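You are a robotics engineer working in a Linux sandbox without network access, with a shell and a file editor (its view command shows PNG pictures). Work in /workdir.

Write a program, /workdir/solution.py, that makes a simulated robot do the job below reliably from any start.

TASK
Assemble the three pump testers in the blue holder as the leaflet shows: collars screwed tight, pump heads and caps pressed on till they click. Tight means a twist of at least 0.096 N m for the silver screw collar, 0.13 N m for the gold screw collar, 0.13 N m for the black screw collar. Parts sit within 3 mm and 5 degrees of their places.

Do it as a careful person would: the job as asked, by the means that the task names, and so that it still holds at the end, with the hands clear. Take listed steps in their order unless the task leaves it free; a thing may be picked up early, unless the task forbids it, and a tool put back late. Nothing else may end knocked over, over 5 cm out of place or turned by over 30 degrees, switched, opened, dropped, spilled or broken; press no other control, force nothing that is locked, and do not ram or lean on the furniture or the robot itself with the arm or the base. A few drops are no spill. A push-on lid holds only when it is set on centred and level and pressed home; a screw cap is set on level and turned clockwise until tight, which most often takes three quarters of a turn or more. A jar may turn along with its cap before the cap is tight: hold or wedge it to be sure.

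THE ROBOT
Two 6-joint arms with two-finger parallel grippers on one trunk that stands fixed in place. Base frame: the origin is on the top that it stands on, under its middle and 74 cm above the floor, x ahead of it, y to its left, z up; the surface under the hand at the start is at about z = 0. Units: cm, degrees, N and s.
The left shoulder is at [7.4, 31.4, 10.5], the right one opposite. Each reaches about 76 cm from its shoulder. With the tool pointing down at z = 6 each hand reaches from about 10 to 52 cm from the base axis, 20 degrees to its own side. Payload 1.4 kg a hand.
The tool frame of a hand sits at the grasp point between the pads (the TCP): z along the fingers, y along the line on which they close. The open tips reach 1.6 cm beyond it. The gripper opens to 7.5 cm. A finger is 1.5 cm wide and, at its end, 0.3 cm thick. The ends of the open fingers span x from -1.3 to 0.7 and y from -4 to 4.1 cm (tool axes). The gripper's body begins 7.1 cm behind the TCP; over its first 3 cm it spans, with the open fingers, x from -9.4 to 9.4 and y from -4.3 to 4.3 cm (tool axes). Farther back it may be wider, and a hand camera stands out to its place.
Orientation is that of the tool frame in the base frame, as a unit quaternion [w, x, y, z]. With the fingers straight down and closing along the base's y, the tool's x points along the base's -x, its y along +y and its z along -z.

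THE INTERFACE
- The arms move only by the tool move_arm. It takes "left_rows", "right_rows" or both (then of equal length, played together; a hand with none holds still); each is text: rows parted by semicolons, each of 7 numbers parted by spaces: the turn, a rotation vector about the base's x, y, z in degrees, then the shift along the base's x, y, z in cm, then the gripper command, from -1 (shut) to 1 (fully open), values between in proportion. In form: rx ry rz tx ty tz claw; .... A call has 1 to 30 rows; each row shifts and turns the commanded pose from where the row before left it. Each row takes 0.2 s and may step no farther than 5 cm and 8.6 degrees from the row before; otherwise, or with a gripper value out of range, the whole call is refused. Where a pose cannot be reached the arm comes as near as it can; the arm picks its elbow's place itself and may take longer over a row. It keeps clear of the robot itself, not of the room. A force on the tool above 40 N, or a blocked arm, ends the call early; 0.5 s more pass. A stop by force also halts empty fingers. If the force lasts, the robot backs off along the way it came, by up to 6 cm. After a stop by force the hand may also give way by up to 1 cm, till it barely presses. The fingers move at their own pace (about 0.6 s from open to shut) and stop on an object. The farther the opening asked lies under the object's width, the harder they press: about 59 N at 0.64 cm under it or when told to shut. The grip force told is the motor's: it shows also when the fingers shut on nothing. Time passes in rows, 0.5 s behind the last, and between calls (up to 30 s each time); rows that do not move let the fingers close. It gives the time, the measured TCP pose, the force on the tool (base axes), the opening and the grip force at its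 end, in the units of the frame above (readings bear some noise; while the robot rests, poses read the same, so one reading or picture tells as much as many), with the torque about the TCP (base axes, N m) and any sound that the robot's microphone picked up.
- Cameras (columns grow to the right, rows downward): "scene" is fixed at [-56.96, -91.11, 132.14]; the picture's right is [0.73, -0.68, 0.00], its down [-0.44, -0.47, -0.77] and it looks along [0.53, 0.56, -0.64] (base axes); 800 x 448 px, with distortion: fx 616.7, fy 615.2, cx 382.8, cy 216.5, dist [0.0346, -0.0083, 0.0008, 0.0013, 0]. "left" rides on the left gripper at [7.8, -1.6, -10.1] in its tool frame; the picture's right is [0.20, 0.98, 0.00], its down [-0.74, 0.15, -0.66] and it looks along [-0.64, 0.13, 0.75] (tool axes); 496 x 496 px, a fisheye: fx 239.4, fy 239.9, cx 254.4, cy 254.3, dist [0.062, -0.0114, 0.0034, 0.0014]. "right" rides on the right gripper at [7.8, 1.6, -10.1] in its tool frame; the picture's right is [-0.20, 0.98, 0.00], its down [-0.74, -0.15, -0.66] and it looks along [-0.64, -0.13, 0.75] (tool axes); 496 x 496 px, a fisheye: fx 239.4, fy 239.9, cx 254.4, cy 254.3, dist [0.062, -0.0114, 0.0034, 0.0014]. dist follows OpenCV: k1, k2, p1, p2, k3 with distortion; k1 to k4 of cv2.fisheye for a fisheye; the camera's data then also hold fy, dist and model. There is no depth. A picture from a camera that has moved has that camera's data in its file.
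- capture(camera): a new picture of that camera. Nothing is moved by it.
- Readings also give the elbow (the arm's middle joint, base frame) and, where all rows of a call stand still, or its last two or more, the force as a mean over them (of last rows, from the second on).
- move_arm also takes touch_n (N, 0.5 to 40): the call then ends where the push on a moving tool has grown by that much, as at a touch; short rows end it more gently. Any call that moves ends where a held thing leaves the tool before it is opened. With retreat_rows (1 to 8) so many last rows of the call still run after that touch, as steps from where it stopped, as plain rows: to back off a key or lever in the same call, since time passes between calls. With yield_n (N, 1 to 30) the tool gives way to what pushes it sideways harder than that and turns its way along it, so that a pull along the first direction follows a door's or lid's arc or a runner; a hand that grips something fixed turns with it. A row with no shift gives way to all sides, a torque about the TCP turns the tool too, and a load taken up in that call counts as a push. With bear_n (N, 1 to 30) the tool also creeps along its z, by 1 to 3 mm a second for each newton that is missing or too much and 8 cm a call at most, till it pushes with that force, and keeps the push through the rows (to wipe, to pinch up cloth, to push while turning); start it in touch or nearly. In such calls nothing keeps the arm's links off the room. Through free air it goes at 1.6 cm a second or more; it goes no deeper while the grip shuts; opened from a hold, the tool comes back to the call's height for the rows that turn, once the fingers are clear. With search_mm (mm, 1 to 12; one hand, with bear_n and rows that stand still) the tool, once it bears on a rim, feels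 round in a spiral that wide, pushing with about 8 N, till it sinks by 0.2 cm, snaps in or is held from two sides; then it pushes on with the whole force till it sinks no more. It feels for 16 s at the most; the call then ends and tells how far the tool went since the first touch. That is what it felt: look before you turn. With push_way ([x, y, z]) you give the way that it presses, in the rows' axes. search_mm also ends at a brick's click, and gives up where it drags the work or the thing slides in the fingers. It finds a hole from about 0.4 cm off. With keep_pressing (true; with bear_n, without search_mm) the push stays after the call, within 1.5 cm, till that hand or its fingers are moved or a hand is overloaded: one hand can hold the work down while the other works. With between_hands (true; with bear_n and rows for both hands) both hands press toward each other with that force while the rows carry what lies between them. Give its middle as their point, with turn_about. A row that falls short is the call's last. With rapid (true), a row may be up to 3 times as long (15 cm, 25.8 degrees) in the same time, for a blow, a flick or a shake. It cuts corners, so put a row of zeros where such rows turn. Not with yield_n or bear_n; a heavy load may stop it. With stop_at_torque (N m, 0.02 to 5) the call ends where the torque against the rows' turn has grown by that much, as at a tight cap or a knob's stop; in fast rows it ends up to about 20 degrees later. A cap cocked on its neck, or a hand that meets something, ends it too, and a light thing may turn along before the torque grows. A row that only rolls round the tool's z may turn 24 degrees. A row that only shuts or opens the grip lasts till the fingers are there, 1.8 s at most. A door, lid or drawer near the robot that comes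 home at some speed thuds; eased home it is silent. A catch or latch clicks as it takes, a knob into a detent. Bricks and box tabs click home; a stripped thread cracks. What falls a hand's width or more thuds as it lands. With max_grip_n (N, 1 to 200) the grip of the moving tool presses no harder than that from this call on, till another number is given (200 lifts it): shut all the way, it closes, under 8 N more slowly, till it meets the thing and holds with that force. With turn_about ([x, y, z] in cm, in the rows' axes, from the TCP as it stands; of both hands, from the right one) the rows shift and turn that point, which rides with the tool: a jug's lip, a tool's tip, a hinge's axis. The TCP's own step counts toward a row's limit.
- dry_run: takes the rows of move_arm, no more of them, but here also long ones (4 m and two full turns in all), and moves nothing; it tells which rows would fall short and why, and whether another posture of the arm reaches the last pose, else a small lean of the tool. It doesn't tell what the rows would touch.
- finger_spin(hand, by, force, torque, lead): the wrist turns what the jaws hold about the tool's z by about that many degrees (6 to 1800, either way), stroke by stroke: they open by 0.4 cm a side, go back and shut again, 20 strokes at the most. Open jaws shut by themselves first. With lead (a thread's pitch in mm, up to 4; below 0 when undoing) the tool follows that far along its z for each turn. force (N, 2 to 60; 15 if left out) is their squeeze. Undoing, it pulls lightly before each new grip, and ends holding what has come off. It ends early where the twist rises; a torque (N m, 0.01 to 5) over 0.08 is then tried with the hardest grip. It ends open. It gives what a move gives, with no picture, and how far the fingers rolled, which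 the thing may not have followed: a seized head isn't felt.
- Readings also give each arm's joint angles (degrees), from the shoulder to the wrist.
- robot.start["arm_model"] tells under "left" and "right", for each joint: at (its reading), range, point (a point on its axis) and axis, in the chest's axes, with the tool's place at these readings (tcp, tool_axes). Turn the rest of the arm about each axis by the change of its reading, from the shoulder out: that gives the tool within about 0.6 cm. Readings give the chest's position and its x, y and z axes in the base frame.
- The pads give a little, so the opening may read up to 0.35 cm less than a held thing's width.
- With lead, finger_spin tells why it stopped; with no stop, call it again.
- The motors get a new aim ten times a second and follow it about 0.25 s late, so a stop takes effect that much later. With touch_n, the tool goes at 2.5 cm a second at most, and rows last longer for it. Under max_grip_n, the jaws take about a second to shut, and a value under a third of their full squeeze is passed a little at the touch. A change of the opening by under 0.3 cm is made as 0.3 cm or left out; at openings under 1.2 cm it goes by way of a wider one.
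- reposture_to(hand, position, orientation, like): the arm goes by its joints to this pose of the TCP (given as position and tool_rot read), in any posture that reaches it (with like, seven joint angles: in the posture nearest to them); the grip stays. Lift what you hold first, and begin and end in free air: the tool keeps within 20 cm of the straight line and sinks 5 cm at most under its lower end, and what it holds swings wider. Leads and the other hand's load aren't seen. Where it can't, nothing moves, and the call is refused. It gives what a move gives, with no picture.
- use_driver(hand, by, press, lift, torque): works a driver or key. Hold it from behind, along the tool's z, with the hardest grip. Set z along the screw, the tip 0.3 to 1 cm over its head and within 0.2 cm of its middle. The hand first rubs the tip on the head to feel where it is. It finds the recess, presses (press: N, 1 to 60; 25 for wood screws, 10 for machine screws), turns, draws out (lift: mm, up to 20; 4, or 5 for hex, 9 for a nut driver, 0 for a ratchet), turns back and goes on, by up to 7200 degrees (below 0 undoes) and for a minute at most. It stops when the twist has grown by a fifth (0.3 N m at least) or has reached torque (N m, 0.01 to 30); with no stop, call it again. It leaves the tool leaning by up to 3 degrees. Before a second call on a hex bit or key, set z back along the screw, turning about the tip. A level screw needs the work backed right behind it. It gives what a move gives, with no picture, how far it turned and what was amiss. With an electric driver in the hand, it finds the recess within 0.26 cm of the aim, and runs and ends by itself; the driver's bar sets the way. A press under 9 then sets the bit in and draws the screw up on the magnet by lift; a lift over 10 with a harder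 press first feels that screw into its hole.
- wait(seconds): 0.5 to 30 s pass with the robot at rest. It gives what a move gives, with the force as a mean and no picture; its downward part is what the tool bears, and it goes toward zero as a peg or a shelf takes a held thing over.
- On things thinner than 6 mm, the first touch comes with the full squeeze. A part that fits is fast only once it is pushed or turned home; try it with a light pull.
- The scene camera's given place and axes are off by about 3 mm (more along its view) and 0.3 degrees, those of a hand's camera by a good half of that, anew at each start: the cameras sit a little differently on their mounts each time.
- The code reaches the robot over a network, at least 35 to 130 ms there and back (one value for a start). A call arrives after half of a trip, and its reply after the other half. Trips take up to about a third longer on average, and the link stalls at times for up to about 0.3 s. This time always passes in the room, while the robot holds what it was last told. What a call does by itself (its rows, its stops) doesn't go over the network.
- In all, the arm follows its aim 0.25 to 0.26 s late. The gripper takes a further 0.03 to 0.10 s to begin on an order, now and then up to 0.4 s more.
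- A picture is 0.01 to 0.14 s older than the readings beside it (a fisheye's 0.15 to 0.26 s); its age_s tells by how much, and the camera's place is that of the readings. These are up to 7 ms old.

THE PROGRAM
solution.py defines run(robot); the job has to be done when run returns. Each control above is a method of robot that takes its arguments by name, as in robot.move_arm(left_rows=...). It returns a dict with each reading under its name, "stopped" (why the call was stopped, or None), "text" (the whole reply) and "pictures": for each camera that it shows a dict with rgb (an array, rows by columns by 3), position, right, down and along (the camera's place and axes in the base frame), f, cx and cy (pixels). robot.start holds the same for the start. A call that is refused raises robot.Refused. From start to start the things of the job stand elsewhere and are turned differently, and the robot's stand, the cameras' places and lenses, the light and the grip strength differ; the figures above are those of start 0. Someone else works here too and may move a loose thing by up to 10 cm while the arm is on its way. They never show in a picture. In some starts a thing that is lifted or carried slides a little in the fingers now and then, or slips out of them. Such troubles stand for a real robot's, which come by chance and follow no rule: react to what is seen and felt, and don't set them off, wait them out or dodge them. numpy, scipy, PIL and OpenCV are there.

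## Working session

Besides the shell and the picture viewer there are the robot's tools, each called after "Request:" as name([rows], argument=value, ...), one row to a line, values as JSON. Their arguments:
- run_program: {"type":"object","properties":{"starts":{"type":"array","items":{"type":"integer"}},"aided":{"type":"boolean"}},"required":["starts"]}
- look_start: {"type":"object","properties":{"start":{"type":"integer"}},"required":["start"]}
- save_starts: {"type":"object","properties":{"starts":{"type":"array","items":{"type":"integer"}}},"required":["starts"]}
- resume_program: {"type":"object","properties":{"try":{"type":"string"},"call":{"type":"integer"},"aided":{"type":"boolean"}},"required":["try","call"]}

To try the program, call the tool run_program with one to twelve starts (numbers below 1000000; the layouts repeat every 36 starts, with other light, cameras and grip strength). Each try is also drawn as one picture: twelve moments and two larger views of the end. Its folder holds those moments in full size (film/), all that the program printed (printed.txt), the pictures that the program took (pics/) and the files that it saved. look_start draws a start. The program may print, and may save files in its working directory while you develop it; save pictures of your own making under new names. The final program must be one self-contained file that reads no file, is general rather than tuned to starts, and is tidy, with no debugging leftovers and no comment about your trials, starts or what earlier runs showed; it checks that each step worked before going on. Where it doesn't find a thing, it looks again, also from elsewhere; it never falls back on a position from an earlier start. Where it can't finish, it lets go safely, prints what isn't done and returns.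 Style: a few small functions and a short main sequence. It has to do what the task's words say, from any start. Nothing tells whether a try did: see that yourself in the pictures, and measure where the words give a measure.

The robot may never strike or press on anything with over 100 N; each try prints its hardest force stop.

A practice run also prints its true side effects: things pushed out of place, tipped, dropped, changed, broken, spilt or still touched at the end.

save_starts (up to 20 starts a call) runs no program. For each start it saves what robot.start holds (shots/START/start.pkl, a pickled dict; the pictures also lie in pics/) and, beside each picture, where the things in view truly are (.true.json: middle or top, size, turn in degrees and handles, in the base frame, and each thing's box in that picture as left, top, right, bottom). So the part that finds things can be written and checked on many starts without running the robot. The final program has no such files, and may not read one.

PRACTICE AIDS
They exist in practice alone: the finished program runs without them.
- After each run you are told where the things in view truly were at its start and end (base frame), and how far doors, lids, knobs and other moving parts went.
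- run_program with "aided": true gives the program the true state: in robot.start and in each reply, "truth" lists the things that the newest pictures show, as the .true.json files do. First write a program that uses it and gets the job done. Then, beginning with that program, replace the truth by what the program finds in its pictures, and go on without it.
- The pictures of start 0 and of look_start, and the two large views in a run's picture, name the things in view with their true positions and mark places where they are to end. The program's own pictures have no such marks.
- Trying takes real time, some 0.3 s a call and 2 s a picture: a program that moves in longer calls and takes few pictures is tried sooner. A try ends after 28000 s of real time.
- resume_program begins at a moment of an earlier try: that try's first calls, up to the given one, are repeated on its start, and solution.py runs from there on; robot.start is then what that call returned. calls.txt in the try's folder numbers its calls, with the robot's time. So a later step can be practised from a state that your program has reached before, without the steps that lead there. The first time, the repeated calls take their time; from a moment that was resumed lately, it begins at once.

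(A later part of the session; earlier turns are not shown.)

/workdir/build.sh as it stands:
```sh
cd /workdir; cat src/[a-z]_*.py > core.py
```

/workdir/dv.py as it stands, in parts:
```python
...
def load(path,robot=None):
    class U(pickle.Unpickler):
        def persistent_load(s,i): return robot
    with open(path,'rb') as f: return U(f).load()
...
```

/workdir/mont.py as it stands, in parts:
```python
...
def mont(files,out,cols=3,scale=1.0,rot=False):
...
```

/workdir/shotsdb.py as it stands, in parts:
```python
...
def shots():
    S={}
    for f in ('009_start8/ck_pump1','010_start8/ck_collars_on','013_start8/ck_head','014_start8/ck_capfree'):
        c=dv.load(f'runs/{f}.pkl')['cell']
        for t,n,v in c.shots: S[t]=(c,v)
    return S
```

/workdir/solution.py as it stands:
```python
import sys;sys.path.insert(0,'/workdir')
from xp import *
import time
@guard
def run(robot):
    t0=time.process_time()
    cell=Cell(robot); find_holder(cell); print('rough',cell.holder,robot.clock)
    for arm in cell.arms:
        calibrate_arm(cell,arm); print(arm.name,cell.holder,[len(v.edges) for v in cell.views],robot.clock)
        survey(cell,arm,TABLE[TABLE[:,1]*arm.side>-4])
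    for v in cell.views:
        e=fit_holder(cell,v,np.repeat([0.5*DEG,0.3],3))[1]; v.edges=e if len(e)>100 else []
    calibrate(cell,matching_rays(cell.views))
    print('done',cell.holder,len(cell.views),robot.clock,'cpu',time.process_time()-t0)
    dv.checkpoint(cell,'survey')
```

```bash
cd /workdir; sh build.sh; ls runs | tr '\n' ' '; echo; cat shotsdb.py; cat ov.py; cat mont.py; cat truth.py; cat fake.py; ls start0/pics; ls cells
```

```text
003_start0 004_start17 004_start8 005_start0 005_start19 005_start27 005_start33 005_start6 005_start8 006_start19 006_start33 006_start8 007_start8 008_start8 009_start8 010_start8 011_start8 012_start8 013_start8 014_start8 015_start8 016_start1 016_start13 016_start15 016_start2 016_start20 016_start25 016_start3 016_start31 016_start32 016_start4 016_start5 016_start7 
import dv
def shots():
    S={}
    for f in ('009_start8/ck_pump1','010_start8/ck_collars_on','013_start8/ck_head','014_start8/ck_capfree'):
        c=dv.load(f'runs/{f}.pkl')['cell']
        for t,n,v in c.shots: S[t]=(c,v)
    return S
from xp import *
from mont import mont
View.field=View.wood=None
def overlay(v,parts,half=45,sc=4,label='',colours=((0,255,0),(0,0,255),(255,255,0))):
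    c=v.project(parts[0].middle); x0,y0=(np.clip(c,half,495-half)-half).astype(int)
    im=v.rgb[y0:y0+2*half,x0:x0+2*half,::-1]; im=cv2.resize(np.uint8(255*(im/255)**0.7),None,fx=sc,fy=sc,interpolation=cv2.INTER_CUBIC)
    for part,col in zip(parts,colours):
        for u in v.project(part.marks(v.t)[0]): cv2.circle(im,tuple(np.round(((u-(x0,y0)+0.5)*sc-0.5)*4).astype(int)),5,col,-1,cv2.LINE_AA,2)
    im=im[::-1,::-1].copy(); cv2.putText(im,label,(3,14),0,0.5,(0,255,255),1); return im
import cv2,sys,numpy as np
def mont(files,out,cols=3,scale=1.0,rot=False):
    ims=[]
    for f in files:
        im=cv2.imread(f) if isinstance(f,str) else f
        if rot: im=im[::-1,::-1].copy()
        im=cv2.resize(im,None,fx=scale,fy=scale,interpolation=cv2.INTER_CUBIC if scale>1 else cv2.INTER_AREA)
        if isinstance(f,str): cv2.putText(im,f.split('/')[-1][:-4],(3,14),0,0.5,(0,255,255),1)
        ims.append(im)
    h=max(i.shape[0] for i in ims);w=max(i.shape[1] for i in ims)
    ims=[cv2.copyMakeBorder(i,0,h-i.shape[0],0,w-i.shape[1],0) for i in ims]
    while len(ims)%cols: ims.append(np.zeros_like(ims[0]))
    cv2.imwrite(out,np.vstack([np.hstack(ims[r:r+cols]) for r in range(0,len(ims),cols)]))
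if __name__=='__main__':
    mont(sys.argv[5:],sys.argv[1],int(sys.argv[2]),float(sys.argv[3]),sys.argv[4]=='r')
import json,pickle
def truth(i):
    d={}
    for c in ('scene','left','right'):
        for x in json.load(open(f'/workdir/shots/{i}/pics/000_{c}.true.json'))['things']:
            d[x['name']]=x
    return d
def start(i): return pickle.load(open(f'/workdir/shots/{i}/start.pkl','rb'))
"""kinematic stand-in robot for offline checks of the planning code"""
import numpy as np, copy
from core import *
from truth import start
class Fake:
    class Refused(Exception): pass
    def __init__(s,i):
        s.start=start(i); s.q={}; s.clock=0; s.w={'left':7.5,'right':7.5}; s.rows=0
        for n in SIDE: s.q[n]=Arm(s,n).motors
        s.path={n:[] for n in SIDE}
    def reply(s):
        r=dict(stopped=None,text='',clock=round(s.clock,1))
        for n,side in SIDE.items():
            q=s.q[n].copy(); p,R=forward(vec(6,30*side,10.5),q)
            if side>0: q=(q-vec(0,0,0,0,np.pi,0))*vec(-1,1,1,1,-1,-1)
            r.update({n+'_position':p,n+'_width':s.w[n],n+'_contact_force':[0,0,0],n+'_moment':[0,0,0],n+'_joint angles':np.insert(q/DEG,2,0)})
        return r
    def move_arm(s,**k):
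        for n,side in SIDE.items():
            if n+'_rows' in k:
                p,R=forward(vec(6,30*side,10.5),s.q[n])
                for row in k[n+'_rows'].split(';'):
                    v=np.array(row.split(),float); assert norm(v[:3])<=8.6 and norm(v[3:6])<=5,v
                    p=p+v[3:6]; R=exp(v[:3]*DEG)@R; s.clock+=0.2; s.w[n]=(v[6]+1)*3.75
                    s.q[n]=inverse(vec(6,30*side,10.5),p,R); s.path[n].append(s.q[n])
        s.clock+=0.6
        return s.reply()
    def wait(s,seconds): s.clock+=seconds; return s.reply()
    def capture(s,camera): return dict(pictures=s.start['pictures'])
000_left.json
000_left.png
000_right.json
000_right.png
000_scene.json
000_scene.png
0.pkl
1.pkl
13.pkl
15.pkl
19.pkl
2.pkl
20.pkl
25.pkl
3.pkl
31.pkl
32.pkl
33.pkl
4.pkl
6.pkl
7.pkl
8.pkl
```

View /workdir/start0/pics/000_scene.png

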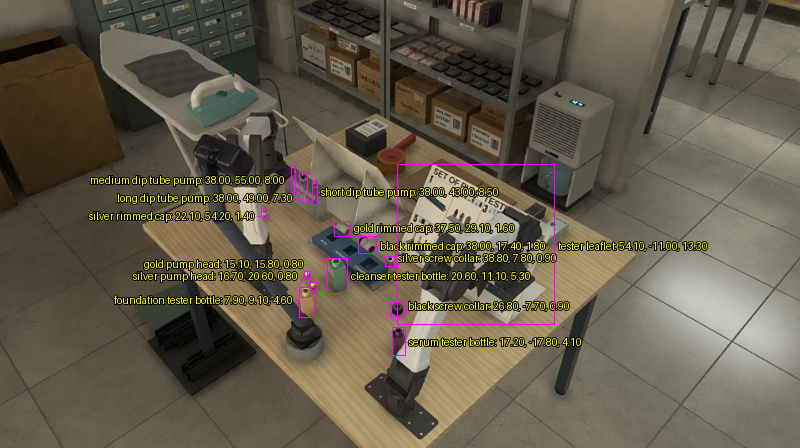

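```bash
cd /workdir; cat > z1.py <<'E'
from ov import *
from shotsdb import shots
S=shots()
for k,(c,v) in S.items(): print(k, v.arm.name, v.width, end=' | ')
E
python z1.py
```

```text
serum bottle over right 4.58 | serum bottle at right 4.58 | serum bottle gripped right 2.97 | serum bottle lifted right 2.97 | serum bottle hover right 2.97 | serum bottle in right 2.97 | serum bottle done right 4.58 | foundation bottle over right 5.08 | foundation bottle at right 5.08 | foundation bottle gripped right 3.46 | foundation bottle lifted right 3.46 | foundation bottle hover right 3.46 | foundation bottle in right 3.46 | foundation bottle done right 5.08 | cleanser bottle over right 5.77 | cleanser bottle at right 5.77 | cleanser bottle gripped right 4.17 | cleanser bottle lifted right 4.17 | cleanser bottle hover right 4.17 | cleanser bottle in right 4.17 | cleanser bottle done right 5.77 | serum pump over left 2.76 | serum pump at left 2.76 | serum pump gripped left 1.08 | serum pump lifted left 1.08 | serum pump hover left 1.08 | serum pump half left 1.08 | serum pump in left 1.08 | serum pump done left 2.69 | foundation pump over left 2.8 | foundation pump at left 2.8 | foundation pump gripped left 1.08 | foundation pump lifted left 1.08 | foundation pump hover left 1.08 | foundation pump half left 1.08 | foundation pump in left 1.08 | foundation pump done left 2.76 | cleanser pump over left 2.76 | cleanser pump at left 2.76 | cleanser pump gripped left 1.08 | cleanser pump lifted left 1.05 | cleanser pump hover left 1.08 | cleanser pump half left 1.08 | cleanser pump in left 1.08 | cleanser pump done left 2.76 | serum collar over right 4.2 | serum collar at right 4.2 | serum collar gripped right 2.27 | serum collar lifted right 2.27 | serum collar hover right 2.27 | serum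 collar in right 2.27 | serum collar done right 4.09 | foundation collar over right 4.38 | foundation collar at right 4.38 | foundation collar gripped right 2.62 | foundation collar lifted right 2.62 | foundation collar hover right 2.62 | foundation collar in right 2.62 | foundation collar done right 4.3 | cleanser collar over right 4.62 | cleanser collar at right 4.62 | cleanser collar gripped right 2.94 | cleanser collar lifted right 2.94 | cleanser collar hover right 2.94 | cleanser collar in right 2.97 | cleanser collar done right 4.65 | cleanser head over left 3.36 | cleanser head at left 3.36 | cleanser head gripped left 1.68 | cleanser head lifted left 1.68 | cleanser head hover left 1.68 | aligned right 3.25 | cleanser head on left 1.68 | f3 left 1.68 | f6 left 1.68 | f9 left 1.68 | f12 left 1.68 | f15 left 1.68 | f18 left 1.68 | f22 left 1.68 | f26 left 1.68 | f30 left 1.68 | cleanser head done left 3.39 | cleanser cap over right 5.11 | cleanser cap at right 5.11 | cleanser cap gripped right 3.25 | cleanser cap lifted right 3.25 | cleanser cap hover right 3.25 | cleanser cap on right 3.43 | cleanser cap done right 5.11 | 
```

```bash
cd /workdir; cat > z1.py <<'E'
from ov import *
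from shotsdb import shots
S=shots()
ims=[]
for p in ('serum bottle','serum pump','foundation collar','cleanser head','cleanser cap'):
    for s in ('over','gripped','lifted','hover'):
        v=S[f'{p} {s}'][1]; im=np.uint8(v.rgb[::-1,::-1,::-1]).copy(); cv2.putText(im,f'{p} {s}',(3,14),0,0.5,(0,255,255),1); ims.append(im[0:400,50:450])
mont(ims,'v/z1.png',4,1.0)
E
python z1.py
```

```text
(no output)
```

View /workdir/v/z1.png

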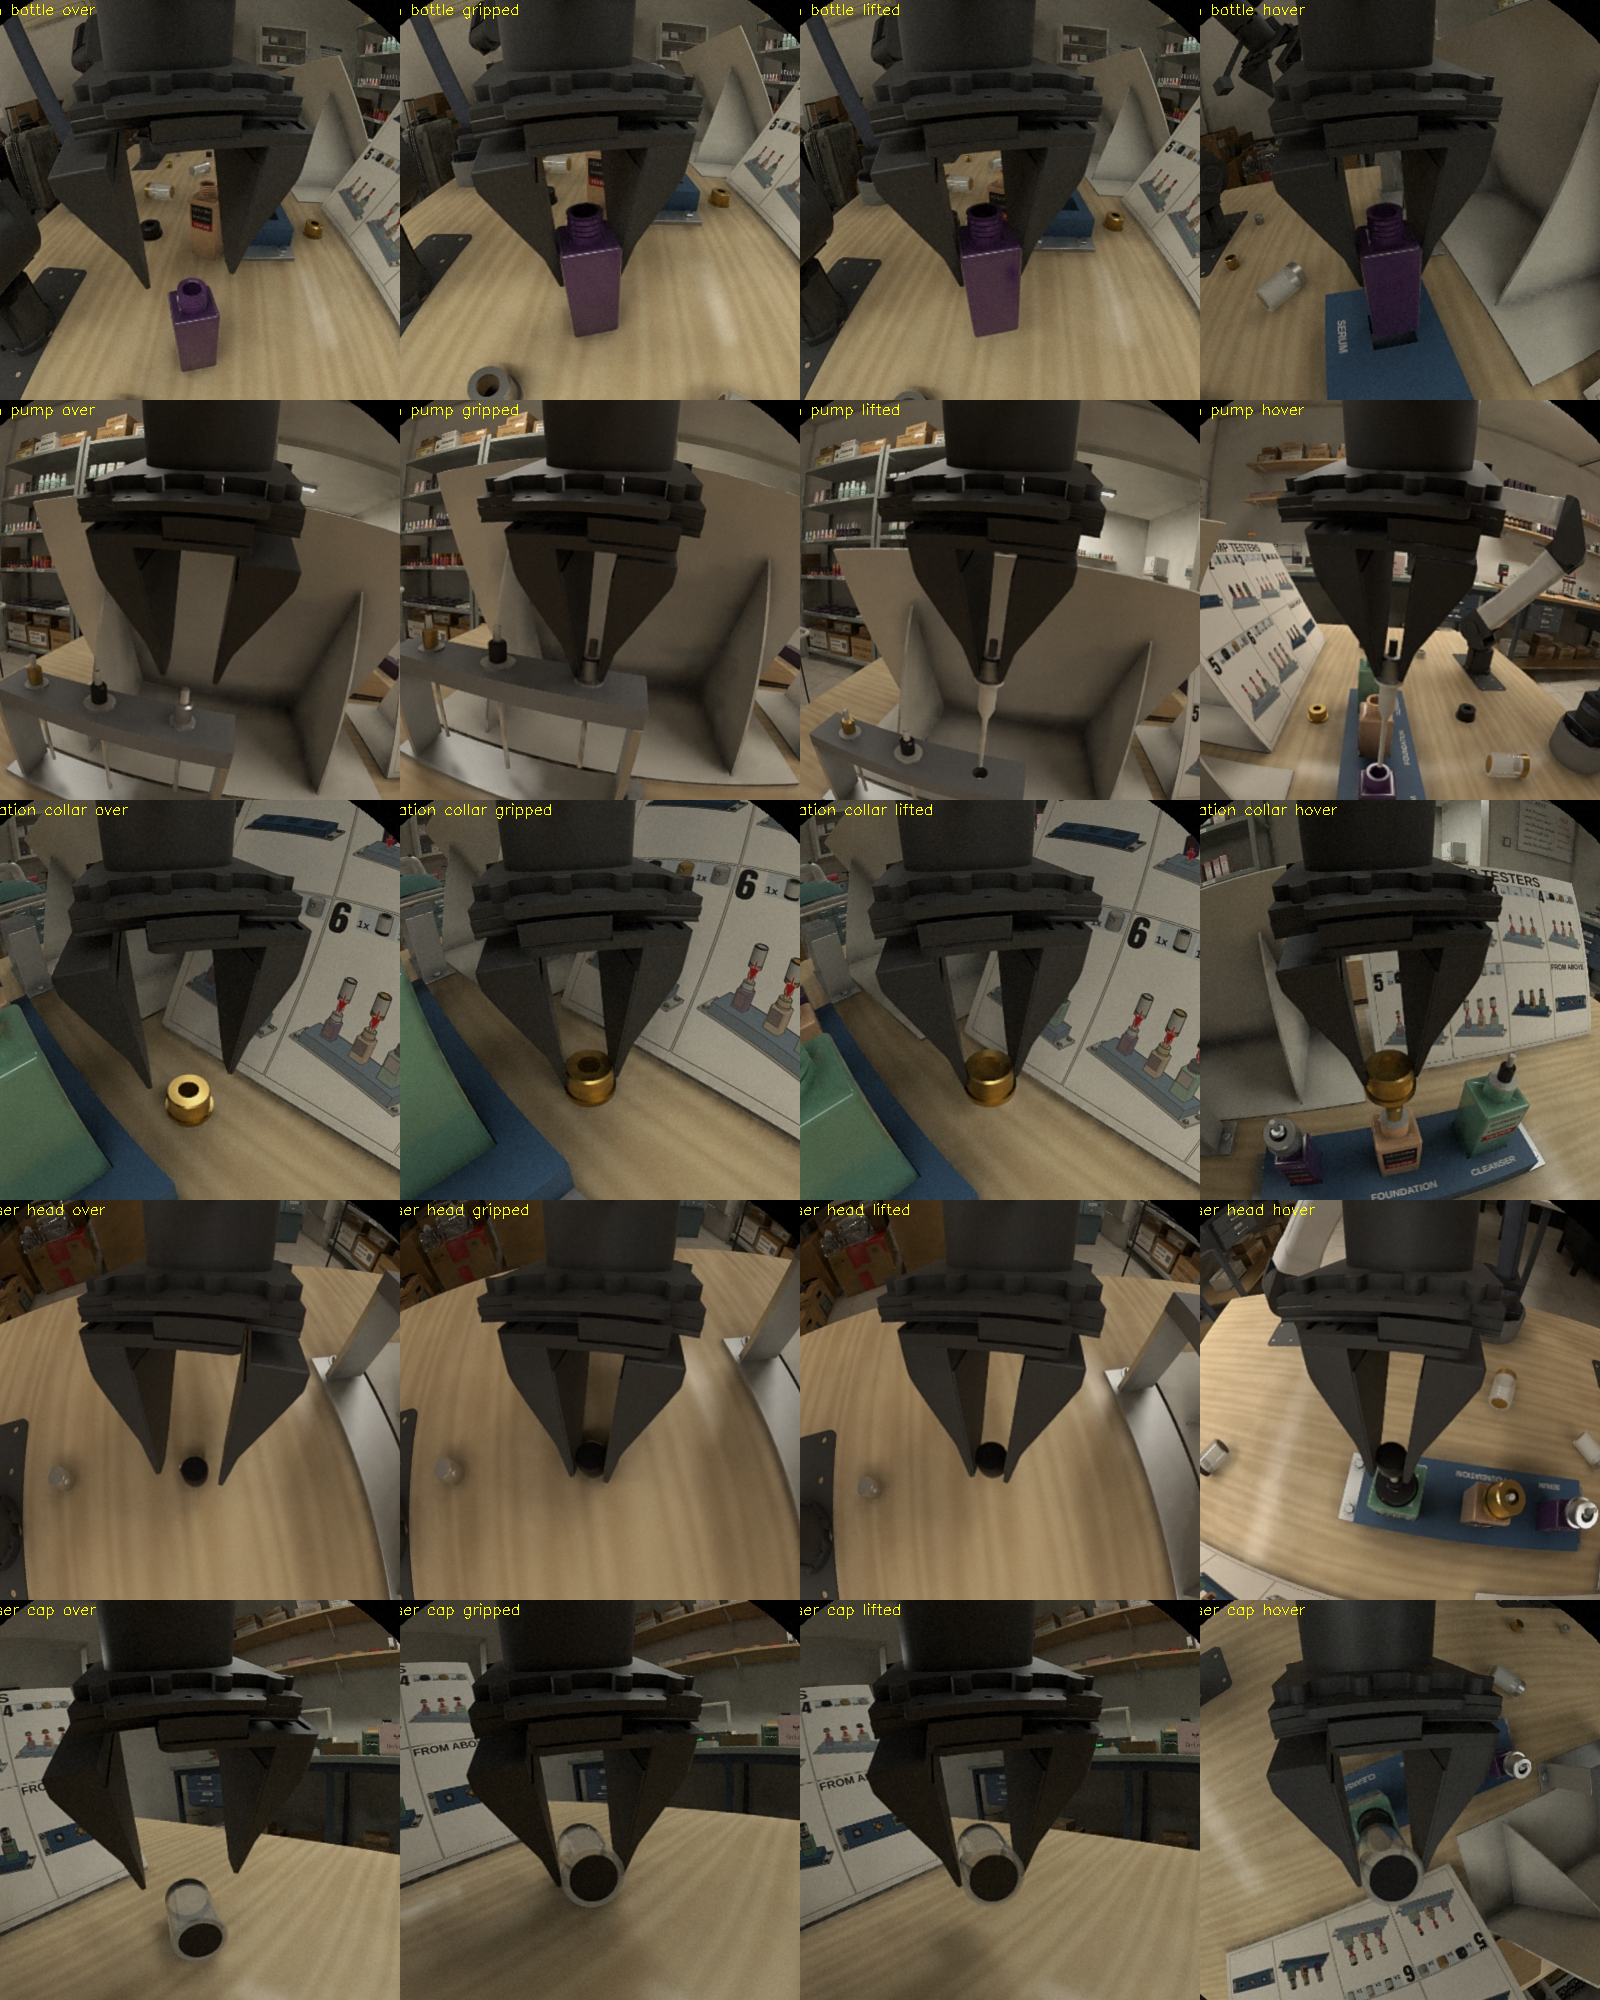

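```bash
cd /workdir; ls runs/015_start8 runs/013_start8; for r in 008 009 010 013 014 015; do echo "== $r"; grep -ho "max_grip_n[^,}]*" runs/${r}_start8/calls.txt | sort | uniq -c; done; tail -32 runs/015_start8/printed.txt | cut -c1-230; grep -n "f[0-9]* \[" runs/013_start8/printed.txt | cut -c1-230
```

```text
runs/013_start8:
calls.txt
ck_head.pkl
ck_headon.pkl
film
film.png
log.pkl
pics
printed.txt
solution.py

runs/015_start8:
calls.txt
film
film.png
log.pkl
pics
printed.txt
solution.py
== 008
== 009
== 010
== 013
== 014
== 015
grip [835] p [ 31.07 -10.09  14.25] aim-m [-0.   -0.12 -0.74] F [-1.5 -0.4  4.3] M [-0.04  0.16 -0.02] w 3.43 34.3
f4 [836] p [ 31.14 -10.15  14.15] err [ 0.08  0.05 -0.14] rot [0.17 0.3  0.14] aim-m [-0.39 -0.49 -1.38] F [ 0.1 -0.3  2. ] M [-0.01 -0.04  0.02] w 3.43 33.8
   snap f4 838 [31.6, -10.5, 12.9] 165.0 1 [10.4, 15.5] 
f8 [839] p [ 30.95 -10.06  13.91] err [-0.11  0.14 -0.39] rot [0.64 0.57 0.2 ] aim-m [-0.84 -0.86 -3.19] F [-0.1 -1.4  6.7] M [0.13 0.08 0.01] w 3.43 33.8
   snap f8 841 [31.6, -10.6, 12.9] 165.0 1 [10.4, 15.5] 
f12 [842] p [ 31.06 -10.02  13.78] err [-0.    0.18 -0.52] rot [0.38 0.33 0.34] aim-m [-1.33 -1.07 -5.1 ] F [-1.8 -2.5 13.2] M [0.03 0.14 0.01] w 3.43 33.8
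   snap f12 844 [31.7, -10.5, 12.9] 165.0 2 [10.3, 15.5] 
f16 [845] p [ 30.94 -10.03  13.6 ] err [-0.12  0.16 -0.69] rot [ 1.06  0.15 -0.02] aim-m [-2.11 -1.95 -6.62] F [-1.8  1.6 16.3] M [ 0.1   0.02 -0.01] w 3.43 33.7
   snap f16 847 [31.6, -10.6, 12.9] 164.0 2 [10.3, 15.5] 
f20 [848] p [30.92 -9.97 13.43] err [-0.14  0.22 -0.87] rot [0.26 0.38 0.42] aim-m [-2.79 -2.1  -8.11] F [-1.2  0.5 19.9] M [ 0.07 -0.03 -0.05] w 3.43 33.6
   snap f20 850 [31.6, -10.6, 12.9] 165.0 2 [10.3, 15.4] 
  [851 955.5s] {} heard: snap | stopped: None
f24 [851] p [30.89 -9.99 12.95] err [-0.17  0.2  -1.34] rot [0.14 0.75 0.27] aim-m [-3.59 -2.35 -9.22] F [-1.5  1.  24.4] M [-0.09  0.12 -0.04] w 3.43 34.2
   snap f24 853 [31.6, -10.6, 12.8] 164.0 1 [10.3, 15.3] 
f12.0 [854] p [31.02 -9.95 13.66] err [-0.04  0.25 -0.63] rot [ 0.47 -0.31  0.09] aim-m [-1.66 -0.87 -5.64] F [-2.   2.5 16.3] M [-0.01  0.15 -0.06] w 3.43 33.2
f0 [855] p [ 31.09 -10.12  14.13] err [ 0.03  0.07 -0.17] rot [-0.21 -1.22 -0.44] aim-m [ 0.04  0.01 -0.4 ] F [-1.7  2.3  1.4] M [-0.04  0.   -0.05] w 3.43 33.0
released [856] p [ 31.11 -10.08  14.1 ] aim-m [ 0.02 -0.04 -0.38] F [-0.9  1.6 -0.8] M [ 0.03 -0.09 -0.05] w 5.11 0.0
up [857] p [ 31.21 -10.19  17.96] aim-m [-0.01 -0.16  0.55] F [-0.7 -0.7 -2.9] M [ 0.06  0.01 -0.01] w 5.11 0.2
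   snap cleanser cap done 859 [31.7, -10.6, 12.8] 165.0 0 [10.3, 15.3] 
25:f3 [756] p [ 31.65 -10.45  14.85] err [-0.28 -0.14 -0.35] rot [ 0.46  0.9  -0.21] aim-m [-0.48  0.12 -1.09] F [0.5 0.3 1.4] M [-0.01 -0.05  0.  ] w 1.68 33.5
28:f6 [759] p [ 31.82 -10.38  14.74] err [-0.11 -0.06 -0.46] rot [-0.1   0.68  0.01] aim-m [-0.65  0.33 -2.06] F [ 0.5 -4.3  6.8] M [0.06 0.09 0.04] w 1.68 33.0
31:f9 [762] p [ 31.64 -10.42  14.66] err [-0.29 -0.11 -0.54] rot [-0.29  0.82 -0.27] aim-m [-1.32  0.57 -3.47] F [ 0.2 -2.   8.8] M [0.   0.07 0.01] w 1.68 33.5
34:f12 [765] p [ 31.66 -10.35  14.53] err [-0.27 -0.04 -0.68] rot [-0.16  0.99 -0.1 ] aim-m [-1.69  1.11 -5.27] F [ 0.6 -2.8 11.8] M [0.09 0.13 0.01] w 1.68 33.3
37:f15 [768] p [ 31.52 -10.33  14.46] err [-0.41 -0.01 -0.74] rot [-0.31  1.05 -0.24] aim-m [-2.31  1.44 -6.13] F [-0.1  1.7 13.3] M [0.05 0.01 0.03] w 1.68 32.9
40:f18 [771] p [ 31.58 -10.28  14.29] err [-0.35  0.03 -0.91] rot [-0.18  1.18 -0.21] aim-m [-2.91  1.98 -8.19] F [-2.   1.1 17.9] M [0.14 0.13 0.01] w 1.68 33.0
43:f22 [774] p [ 31.5  -10.21  14.02] err [-0.43  0.1  -1.19] rot [-0.06  1.34 -0.07] aim-m [-3.91  2.75 -9.71] F [-0.9 -1.  23.9] M [0.12 0.14 0.03] w 1.68 33.2
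47:f26 [777] p [ 31.42 -10.26  13.37] err [-0.51  0.06 -1.84] rot [ 0.53  1.78 -0.23] aim-m [ -4.69   3.73 -10.77] F [-2.3  4.7 23.4] M [-0.04  0.03  0.09] w 1.68 33.0
50:f30 [780] p [ 31.38 -10.27  13.3 ] err [-0.55  0.04 -1.9 ] rot [-0.04  1.68 -0.28] aim-m [ -5.62   4.63 -11.77] F [ 0.3 -2.2 29.8] M [0.14 0.09 0.03] w 1.68 33.6
53:f15 [783] p [ 31.55 -10.33  14.22] err [-0.38 -0.02 -0.98] rot [-0.85  0.84 -0.2 ] aim-m [-3.04  1.8  -7.41] F [-1.7  2.4 14.9] M [ 0.04 -0.01  0.04] w 1.68 33.6
54:f0 [784] p [ 31.74 -10.42  14.69] err [-0.19 -0.11 -0.51] rot [-1.28 -0.15  0.01] aim-m [-0.13 -0.21 -0.2 ] F [-0.6  3.6 -2.4] M [ 0.01 -0.09  0.05] w 1.68 33.4
```

```bash
cd /workdir; cat u11.py; head -c 1500 runs/015_start8/calls.txt; python - <<'E'
import pickle
L=pickle.load(open('runs/015_start8/log.pkl','rb'))
for l in L:
    if 'snap' in l['r'].get('text',''): print(l['r']); break
E
```

```text
import time,core,sys,aid,os,dv
from fake import *
from truth import truth
for i in map(int,sys.argv[1:]):
    r=Fake(i); cell=Cell(r); T=dv.load(f'cells/{i}.pkl')[1] if os.path.exists(f'cells/{i}.pkl') else truth(i)
    if 'short dip tube pump' not in T: print(i,'no truth'); continue
    cell.holder=aid.true_holder(T); aid.fill(cell,T); t0=time.time(); line=[]
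    s=''
    for k in range(5):
        h=hemmed_in(cell)
        if not h: break
        part,m=h; part.go(m.goal); s+=f' {part.tester.bottle[0]}{part.kind}{part.grasps().index(m.grasp)}{m.arm.name[0].upper()}{m.pitch/DEG:.0f}:{m.score:.2f}>'
    line.append(s)
    for kind in KINDS:
        todo=[p for p in cell.parts if p.kind==kind and p.p is not None]; s=''
        for k in range(10):
            if not todo: break
            try: part,m=choose(cell,todo)
            except Trouble as e: s+=f' FAIL({todo[0].tester.bottle[0]})'; part=todo.pop(0); part.go(part.seated(cell)); continue
            part.go(m.goal); s+=f' {part.tester.bottle[0]}{part.grasps().index(m.grasp) or ""}{m.arm.name[0].upper()}{m.pitch/DEG:.0f}:{m.score:.2f}'
            if norm(part.p-part.seated(cell).p)<.1: todo.remove(part)
            else: s+='>'
        for p in cell.parts:
            if p.kind==kind: p.go(p.seated(cell))
        line.append(' '.join(w for w in s.split() if '>' in w or 'FAIL' in w or '-' in w or float(w.split(':')[1])<0.5))
    print(i,cell.holder[:2].round(),' |'.join(line),round(time.time()-t0),flush=True)
1 1.6 s move_arm
2 3.4 s move_arm
3 5.5 s move_arm
4 6.6 s wait
5 6.7 s capture
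6 8.8 s move_arm
7 9.9 s wait
8 9.9 s capture
9 13.4 s move_arm
10 16.8 s move_arm
11 21.2 s move_arm
12 22.3 s wait
13 22.4 s capture
14 25.1 s move_arm
15 26.2 s wait
16 26.3 s capture
17 28.4 s move_arm
18 29.5 s wait
19 29.6 s capture
20 32.6 s move_arm
21 33.7 s wait
22 33.8 s capture
23 36.6 s move_arm
24 37.7 s wait
25 37.8 s capture
26 40.5 s move_arm
27 41.6 s wait
28 41.7 s capture
29 45.1 s move_arm
30 46.2 s wait
31 46.3 s capture
32 48.4 s move_arm
33 49.5 s wait
34 49.6 s capture
35 51.7 s move_arm
36 52.9 s wait
37 53.0 s capture
38 54.7 s move_arm
39 55.8 s wait
40 55.9 s capture
41 60.6 s move_arm
42 61.7 s wait
43 61.8 s capture
44 65.3 s move_arm
45 66.4 s wait
46 66.5 s capture
47 68.5 s move_arm
48 69.6 s wait
49 69.7 s capture
50 72.8 s move_arm
51 73.9 s wait
52 74.0 s capture
53 77.8 s move_arm
54 78.9 s wait
55 79.0 s capture
56 81.4 s move_arm
57 82.5 s wait
58 82.6 s capture
59 84.9 s move_arm
60 86.0 s wait
61 86.1 s capture
62 90.5 s move_arm
63 91.6 s wait
64 91.7 s capture
65 93.8 s move_arm
66 98.2 s move_arm
67 99.3 s wait
68 99.4 s capture
69 102.7 s move_arm
70 103.8 s wait
71 104.0 s capture
72 106.5 s move_arm
73 107.6 s wait
74 107.7 s capture
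75 110.3 s move_arm
76 111.4 s wait
77 111.5 s capture
78 115.2 s move_arm
79 116.3 s wait
80 116.5 s capture
81 118.8 s move_arm
82 119.9 s wait
83 120.0 s capture
84 122.4 s move_arm
85 123.5 s wait
86 123.6 s capture
{'stopped': None, 'text': "clock: 955.5\nleft_position: [18.75, 48.56, 22.44]\nleft_tool_rot: [0.369, -0.41, 0.809, 0.202]\nleft_contact_force: [0.7, -0.5, 0.6]\nleft_moment: [-0.05, 0.05, -0.01]\nleft_width: 3.39\nleft_finger_force: 0.1\nleft_joint angles: [-54.9, -41.8, 0.0, 119.3, 52.8, 90.5, -1.4]\nleft_elbow: [-2.99, 17.21, 30.18]\nright_position: [29.44, -9.49, 12.94]\nright_tool_rot: [0.033, 0.866, -0.129, 0.481]\nright_contact_force: [-1.5, 1.0, 24.4]\nright_moment: [-0.09, 0.12, -0.04]\nright_width: 3.43\nright_finger_force: 34.2\nright_joint angles: [72.9, 0.2, 0.0, 130.5, 41.9, 147.4, -94.2]\nright_elbow: [6.6, -27.99, 36.92]\nright joints allow a turn about the tool's z of: [230.0, -20.0]\nchest position: [-0.0, 0.01, 10.49]\nchest axes: [[1.0, 0.0, 0.0002], [0.0, 1.0, -0.0001], [-0.0002, 0.0001, 1.0]]\nheard: snap", 'clock': 955.5, 'left_position': [18.75, 48.56, 22.44], 'left_tool_rot': [0.369, -0.41, 0.809, 0.202], 'left_contact_force': [0.7, -0.5, 0.6], 'left_moment': [-0.05, 0.05, -0.01], 'left_width': 3.39, 'left_finger_force': 0.1, 'left_joint angles': [-54.9, -41.8, 0.0, 119.3, 52.8, 90.5, -1.4], 'left_elbow': [-2.99, 17.21, 30.18], 'right_position': [29.44, -9.49, 12.94], 'right_tool_rot': [0.033, 0.866, -0.129, 0.481], 'right_contact_force': [-1.5, 1.0, 24.4], 'right_moment': [-0.09, 0.12, -0.04], 'right_width': 3.43, 'right_finger_force': 34.2, 'right_joint angles': [72.9, 0.2, 0.0, 130.5, 41.9, 147.4, -94.2], 'right_elbow': [6.6, -27.99, 36.92], "right joints allow a turn about the tool's z of": [230.0, -20.0], 'chest position': [-0.0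, 0.01, 10.49], 'chest axes': [[1.0, 0.0, 0.0002], [0.0, 1.0, -0.0001], [-0.0002, 0.0001, 1.0]], 'heard': 'snap', 'truth': [{'name': 'serum tester bottle', 'centre': [31.6, 6.4, 4.7], 'size': [3.0, 3.0, 8.2], 'yaw': 90.0, 'tilt': 0, 'foot_top_z': [0.6, 8.8]}, {'name': 'short dip tube pump', 'centre': [31.7, 6.4, 6.5], 'size': [1.7, 1.7, 9.9], 'yaw': 169.0, 'tilt': 0, 'foot_top_z': [1.5, 11.4]}, {'name': 'foundation tester bottle', 'centre': [31.5, -2.1, 5.2], 'size': [3.5, 3.5, 9.2], 'yaw': 90.0, 'tilt': 0, 'foot_top_z': [0.6, 9.8]}, {'name': 'medium dip tube pump', 'centre': [31.5, -2.0, 7.0], 'size': [2.0, 2.0, 10.9], 'yaw': -169.0, 'tilt': 0, 'foot_top_z': [1.5, 12.4]}, {'name': 'cleanser tester bottle', 'centre': [31.7, -10.6, 5.9], 'size': [4.2, 4.2, 10.6], 'yaw': 90.0, 'tilt': 0, 'foot_top_z': [0.6, 11.2]}, {'name': 'silver screw collar', 'centre': [31.8, 6.4, 9.6], 'size': [2.8, 2.7, 1.8], 'yaw': -62.0, 'tilt': 17, 'foot_top_z': [8.2, 11.1]}, {'name': 'silver pump head', 'centre': [13.8, 33.4, 0.8], 'size': [1.5, 1.5, 1.6], 'yaw': 65.0, 'tilt': 0, 'foot_top_z': [0.0, 1.6]}, {'name': 'silver rimmed cap', 'centre': [21.6, 14.8, 1.4], 'size': [2.9, 2.9, 5.0], 'yaw': -132.0, 'tilt': 90, 'foot_top_z': [0.0, 2.9]}, {'name': 'gold screw collar', 'centre': [31.4, -1.9, 10.6], 'size': [3.1, 3.0, 1.8], 'yaw': 42.0, 'tilt': 16, 'foot_top_z': [9.2, 12.0]}, {'name': 'gold pump head', 'centre': [13.1, 21.5, 0.8], 'size': [1.6, 1.6, 1.6], 'yaw': 108.0, 'tilt': 0, 'foot_top_z': [0.0, 1.6]}, {'name': 'gold rimmed cap', 'centre': [14.9, 0.9, 1.6], 'size': [3.2, 3.2, 5.0], 'yaw': -13.0, 'tilt': 90, 'foot_top_z': [0.0, 3.2]}, {'name': 'black screw collar', 'centre': [31.7, -10.6, 10.8], 'size': [3.4, 3.3, 1.8], 'yaw': -39.0, 'tilt': 0, 'foot_top_z': [9.9, 11.7]}, {'name': 'black pump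 head', 'centre': [31.7, -10.6, 13.8], 'size': [1.8, 1.8, 1.6], 'yaw': 2.0, 'tilt': 0, 'foot_top_z': [13.0, 14.6]}, {'name': 'black rimmed cap', 'centre': [31.6, -10.6, 12.8], 'size': [3.5, 3.5, 5.0], 'yaw': 164.0, 'tilt': 1, 'foot_top_z': [10.3, 15.3]}, {'name': 'tester leaflet', 'centre': [54.1, -23.4, 13.3], 'size': [42.0, 19.3, 26.5], 'yaw': -90.0, 'tilt': 0, 'foot_top_z': [0.0, 26.5]}, {'name': 'carton leaflet', 'centre': [50.6, 21.0, 13.3], 'size': [42.0, 19.3, 26.5], 'yaw': 90.0, 'tilt': 0, 'foot_top_z': [0.0, 26.5]}]}
```

```bash
cd /workdir; cat runs/013_start8/solution.py; cat runs/015_start8/solution.py; cat runs/012_start8/solution.py; grep -n "xpick" runs/0{08,09,10,14}_start8/solution.py; head -30 runs/013_start8/printed.txt | cut -c1-220
```

```text
import sys;sys.path.insert(0,'/workdir')
from xp import *
@guard
def run(robot):
    d=dv.restore('/workdir/runs/012_start8/ck_stroke10.pkl',robot); cell=d['cell']; cell.shots=[]
    arm=cell.arms[1]; arm.tip=np.zeros(3); arm.shift(UP*5)
    part=cell.parts[11]
    move=plan(cell,part,False); arm=move.arm; print(part,arm.name,move.pitch/DEG,move.goal_spin/DEG,move.score,move.goal[0])
    hold=xpick(cell,part,move,40,4)
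    p,R=xhover(cell,part,move,hold,1.6)
    x=robot.truth[aid.name(part)]['centre']; y=robot.truth['long dip tube pump']['centre']; P,Q=arm.pose()
    p[:2]=P[:2]+np.subtract(y,x)[:2]; arm.settle(p+UP*1.2,R); snap(cell,arm,'aligned',part)
    steps(arm,p,R,(0.9,0.6,0.3,0,-0.3),1)
    snap(cell,arm,f'{part} on',part)
    dv.checkpoint(cell,'headon',move=move,p=p,R=R,hold=hold)
    for f in (3,6,9,12,15,18,22,26,30):
        P,Q=arm.pose(); arm.line(vec(*p[:2],P[2]-0.05),R,force=f); show(arm,f'f{f}',p,R); snap(cell,arm,f'f{f}',part); print(robot.truth['long dip tube pump']['foot_top_z'])
    for f in (15,0):
        P,Q=arm.pose(); arm.line(P,Q,force=f); show(arm,f'f{f}',p,R)
    xrelease(cell,part,move,4)
    dv.checkpoint(cell,'head')
    part=cell.parts[14]
    move=plan(cell,part,False); arm=move.arm; print(part,arm.name,move.pitch/DEG,move.spin/DEG,move.goal_spin/DEG,move.score,move.goal[0])
    hold=xpick(cell,part,move,15,4)
    p,R=xhover(cell,part,move,hold,5.5)
    x=robot.truth[aid.name(part)]['centre']; y=robot.truth['black screw collar']['centre']; P,Q=arm.pose()
    p[:2]=P[:2]+np.subtract(y,x)[:2]; arm.settle(p+UP*4.8,R); snap(cell,arm,'aligned',part)
    steps(arm,p,R,(4,3.2,2.5,2.0,1.6,1.2,0.9,0.6,0.3,0,-0.3),4)
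    snap(cell,arm,f'{part} on',part)
    dv.checkpoint(cell,'capon',move=move,p=p,R=R,hold=hold)
    xrelease(cell,part,move,4)
    dv.checkpoint(cell,'capfree',move=move,p=p,R=R,hold=hold)
import sys;sys.path.insert(0,'/workdir')
from xp import *
@guard
def run(robot):
    d=dv.restore('/workdir/runs/014_start8/ck_capon.pkl',robot); cell=d['cell']; cell.shots=[]; upgrade(cell,robot)
    part=cell.parts[14]; move,p,R=d['move'],d['p'],d['R']; arm=move.arm
    arm.grip(0,35); show(arm,'grip')
    for f in (4,8,12,16,20,24,28,32):
        P,Q=arm.pose(); arm.line(vec(*p[:2],P[2]),R,force=f); show(arm,f'f{f}',p,R); t=arm.reply['text']; snap(cell,arm,f'f{f}',part)
        if 'heard' in t: break
    for f in (f/2,0):
        P,Q=arm.pose(); arm.line(P,Q,force=f); show(arm,f'f{f}',p,R)
    xrelease(cell,part,move,4)
import sys;sys.path.insert(0,'/workdir')
from xp import *
@guard
def run(robot):
    d=dv.restore('/workdir/runs/011_start8/ck_stroke5.pkl',robot); cell=d['cell']; cell.shots=[]
    part=cell.parts[8]; arm=cell.arms[1]; p,R,axis=d['p'],d['R'],d['axis']
    tight=0
    for stroke in range(6,14):
        f=(12,12,20,35,60)[tight] if tight else 12
        arm.grip(0,f); show(arm,f'gripped {f}',p,R); a=0; was=False
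        while a<90:
            s=3 if (was or tight) else 6
            arc(arm,axis,p,R,-a*DEG,-(a+s)*DEG,2,pace=2.5); a+=s
            P,Q=arm.pose(); lag=log(Q@(turn(2,-a*DEG)@R).T)[2]/DEG
            print(stroke,a,'z %.2f yawlag %.2f lag6 %.2f Mz %.2f'%((P+Q@GRIP-axis)[2],lag,(arm.aim-arm.motors)[5]/DEG,arm.moment[2]),arm.width,flush=True)
            was=was or lag>1.0
            if tight and a>=24: break
        tight+=was
        snap(cell,arm,'turned',part)
        arm.grip(part.hold_width+1.0)
        z=robot.truth[aid.name(part)]['foot_top_z'][0]; dz=z-part.p[2]; part.p[2]=z; p=p+UP*dz; axis=axis+UP*dz
        arc(arm,axis,p,R,-a*DEG,0,0,pace=2.5); arm.settle(p,R)
        dv.checkpoint(cell,f'stroke{stroke}',p=p,R=R,axis=axis)
        if tight==5: break
runs/008_start8/solution.py:9:        hold=xpick(cell,part,move,20,3)
runs/009_start8/solution.py:12:        hold=xpick(cell,part,move,45,4)
runs/009_start8/solution.py:20:        hold=xpick(cell,part,move,20,part.depth+1)
runs/010_start8/solution.py:8:        hold=xpick(cell,part,move,20,part.depth+1)
runs/010_start8/solution.py:17:        hold=xpick(cell,part,move,20,4)
runs/014_start8/solution.py:9:    hold=xpick(cell,part,move,15,4)
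cleanser head left -20.0 0.0 0.6297629749993582 [ 31.59 -10.5   13.3 ]
hover [715] p [23.74 32.84  4.4 ] err [0.23 0.26 0.25] rot [ 1.12 -0.86 -0.14] aim-m [-0.08 -0.11 -0.23] F [-1.  -0.3  0.9] M [ 0.04  0.05 -0.03] w 3.36 0.0
settled [719] p [23.5  32.58  4.1 ] err [-0.01 -0.   -0.05] rot [ 0.18 -0.25 -0.01] aim-m [ 0.25  0.11 -0.06] F [-3.2 -1.5 -0.4] M [ 0.    0.02 -0.01] w 3.36 0.1
   snap cleanser head over 721 [23.4, 32.3, 0.8] -111.0 0 [0.0, 1.6] 
down [722] p [23.33 32.6   2.21] err [-0.18  0.01 -0.03] rot [-0.34  0.65  0.21] aim-m [-0.03 -0.11 -0.35] F [ 0.5 -1.1  0.9] M [-0.01  0.03  0.01] w 3.36 0.1
settled [724] p [23.5  32.59  1.94] err [-0.01  0.   -0.01] rot [-0.04  0.06 -0.1 ] aim-m [-0.12 -0.17 -0.45] F [1.4 1.1 4.2] M [0.08 0.11 0.  ] w 3.36 0.1
   snap cleanser head at 726 [23.4, 32.3, 0.8] -111.0 0 [0.0, 1.6] 
gripped [727] p [23.32 32.57  1.9 ] err [-0.19 -0.02 -0.04] rot [-0.03  0.67 -0.27] aim-m [ 0.07 -0.14 -0.41] F [-2.2  0.2  4.7] M [ 0.04 -0.02 -0.01] w 1.68 33.3
   snap cleanser head gripped 729 [23.1, 32.4, 0.8] -111.0 0 [0.0, 1.6] 
lifted [730] p [23.67 32.84  5.65] err [ 0.35  0.27 -0.25] rot [ 0.35 -0.68  0.11] aim-m [ 0.1  -0.02  0.46] F [ 1.4 -0.3 -2.3] M [0.07 0.   0.01] w 1.68 33.6
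   snap cleanser head lifted 732 [23.6, 32.7, 4.5] -111.0 1 [3.7, 5.3] 
   believed [23.59 32.65  4.55] truth-believed [ 0.01  0.05 -0.05]
hover [734] p [ 31.5  -10.61  18.02] err [ 0.13 -0.11  0.62] rot [-1.25 -1.06  0.83] aim-m [-0.11 -0.17 -0.6 ] F [-0.5  6.  -4. ] M [-0.05 -0.04  0.04] w 1.68 33.5
settled [739] p [ 31.37 -10.45  16.67] err [-0.    0.05 -0.14] rot [-0.13  0.05  0.07] aim-m [ 0.11 -0.16  0.28] F [-0.3 -0.2 -0.1] M [-0.01 -0.03 -0.04] w 1.68 33.8
   snap cleanser head hover 741 [31.1, -10.6, 15.7] 1.0 1 [14.9, 16.5] 
   believed [ 31.64 -10.42  15.58] truth-believed [-0.54 -0.18  0.12]
   snap aligned 748 [31.6, -10.5, 15.3] 1.0 1 [14.5, 16.1] 
z0.90 tipmiss [-0.17  0.34 -0.39] [749] p [ 32.09 -10.62  16.49] err [ 0.16 -0.3   0.39] rot [-0.99 -0.39  0.1 ] aim-m [0.07 0.01 0.37] F [ 2.6 -8.7  3.6] M [0.07 0.07 0.  ] w 1.68 33.6
z0.60 tipmiss [ 0.    0.36 -0.33] [750] p [ 31.92 -10.65  16.13] err [-0.01 -0.34  0.33] rot [-0.68 -0.25 -0.02] aim-m [-0.03 -0.12  0.44] F [ 1.8 -3.7  1.4] M [0.07 0.09 0.  ] w 1.68 33.2
z0.30 tipmiss [-0.16  0.25 -0.16] [751] p [ 32.09 -10.54  15.66] err [ 0.16 -0.23  0.16] rot [-0.48 -0.15  0.31] aim-m [ 0.07 -0.06  0.62] F [ 0.1 -1.9  1.1] M [0.07 0.04 0.01] w 1.68 33.5
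z0.00 tipmiss [-0.07  0.4  -0.4 ] [752] p [ 31.98 -10.69  15.6 ] err [ 0.06 -0.38  0.39] rot [-0.76 -0.29 -0.06] aim-m [-0.1  -0.11  0.37] F [ 1.9 -6.3  4. ] M [ 0.04  0.11 -0.02] w 1.68 34.1
z-0.30 tipmiss [-0.14  0.35 -0.72] [753] p [ 32.05 -10.62  15.61] err [ 0.12 -0.31  0.71] rot [-1.23 -0.54  0.13] aim-m [0.11 0.   0.05] F [ 1.3 -8.1  6.2] M [ 0.14  0.13 -0.04] w 1.68 33.8
   snap cleanser head on 755 [31.8, -10.8, 14.6] 1.0 2 [13.8, 15.5] 
CHECKPOINT headon call 755 clock 858.4
f3 [756] p [ 31.65 -10.45  14.85] err [-0.28 -0.14 -0.35] rot [ 0.46  0.9  -0.21] aim-m [-0.48  0.12 -1.09] F [0.5 0.3 1.4] M [-0.01 -0.05  0.  ] w 1.68 33.5
   snap f3 758 [31.5, -10.5, 13.9] 1.0 1 [13.1, 14.7] 
[1.5, 13.8]
f6 [759] p [ 31.82 -10.38  14.74] err [-0.11 -0.06 -0.46] rot [-0.1   0.68  0.01] aim-m [-0.65  0.33 -2.06] F [ 0.5 -4.3  6.8] M [0.06 0.09 0.04] w 1.68 33.0
   snap f6 761 [31.6, -10.5, 13.9] 1.0 1 [13.1, 14.7] 
[1.5, 13.8]
```

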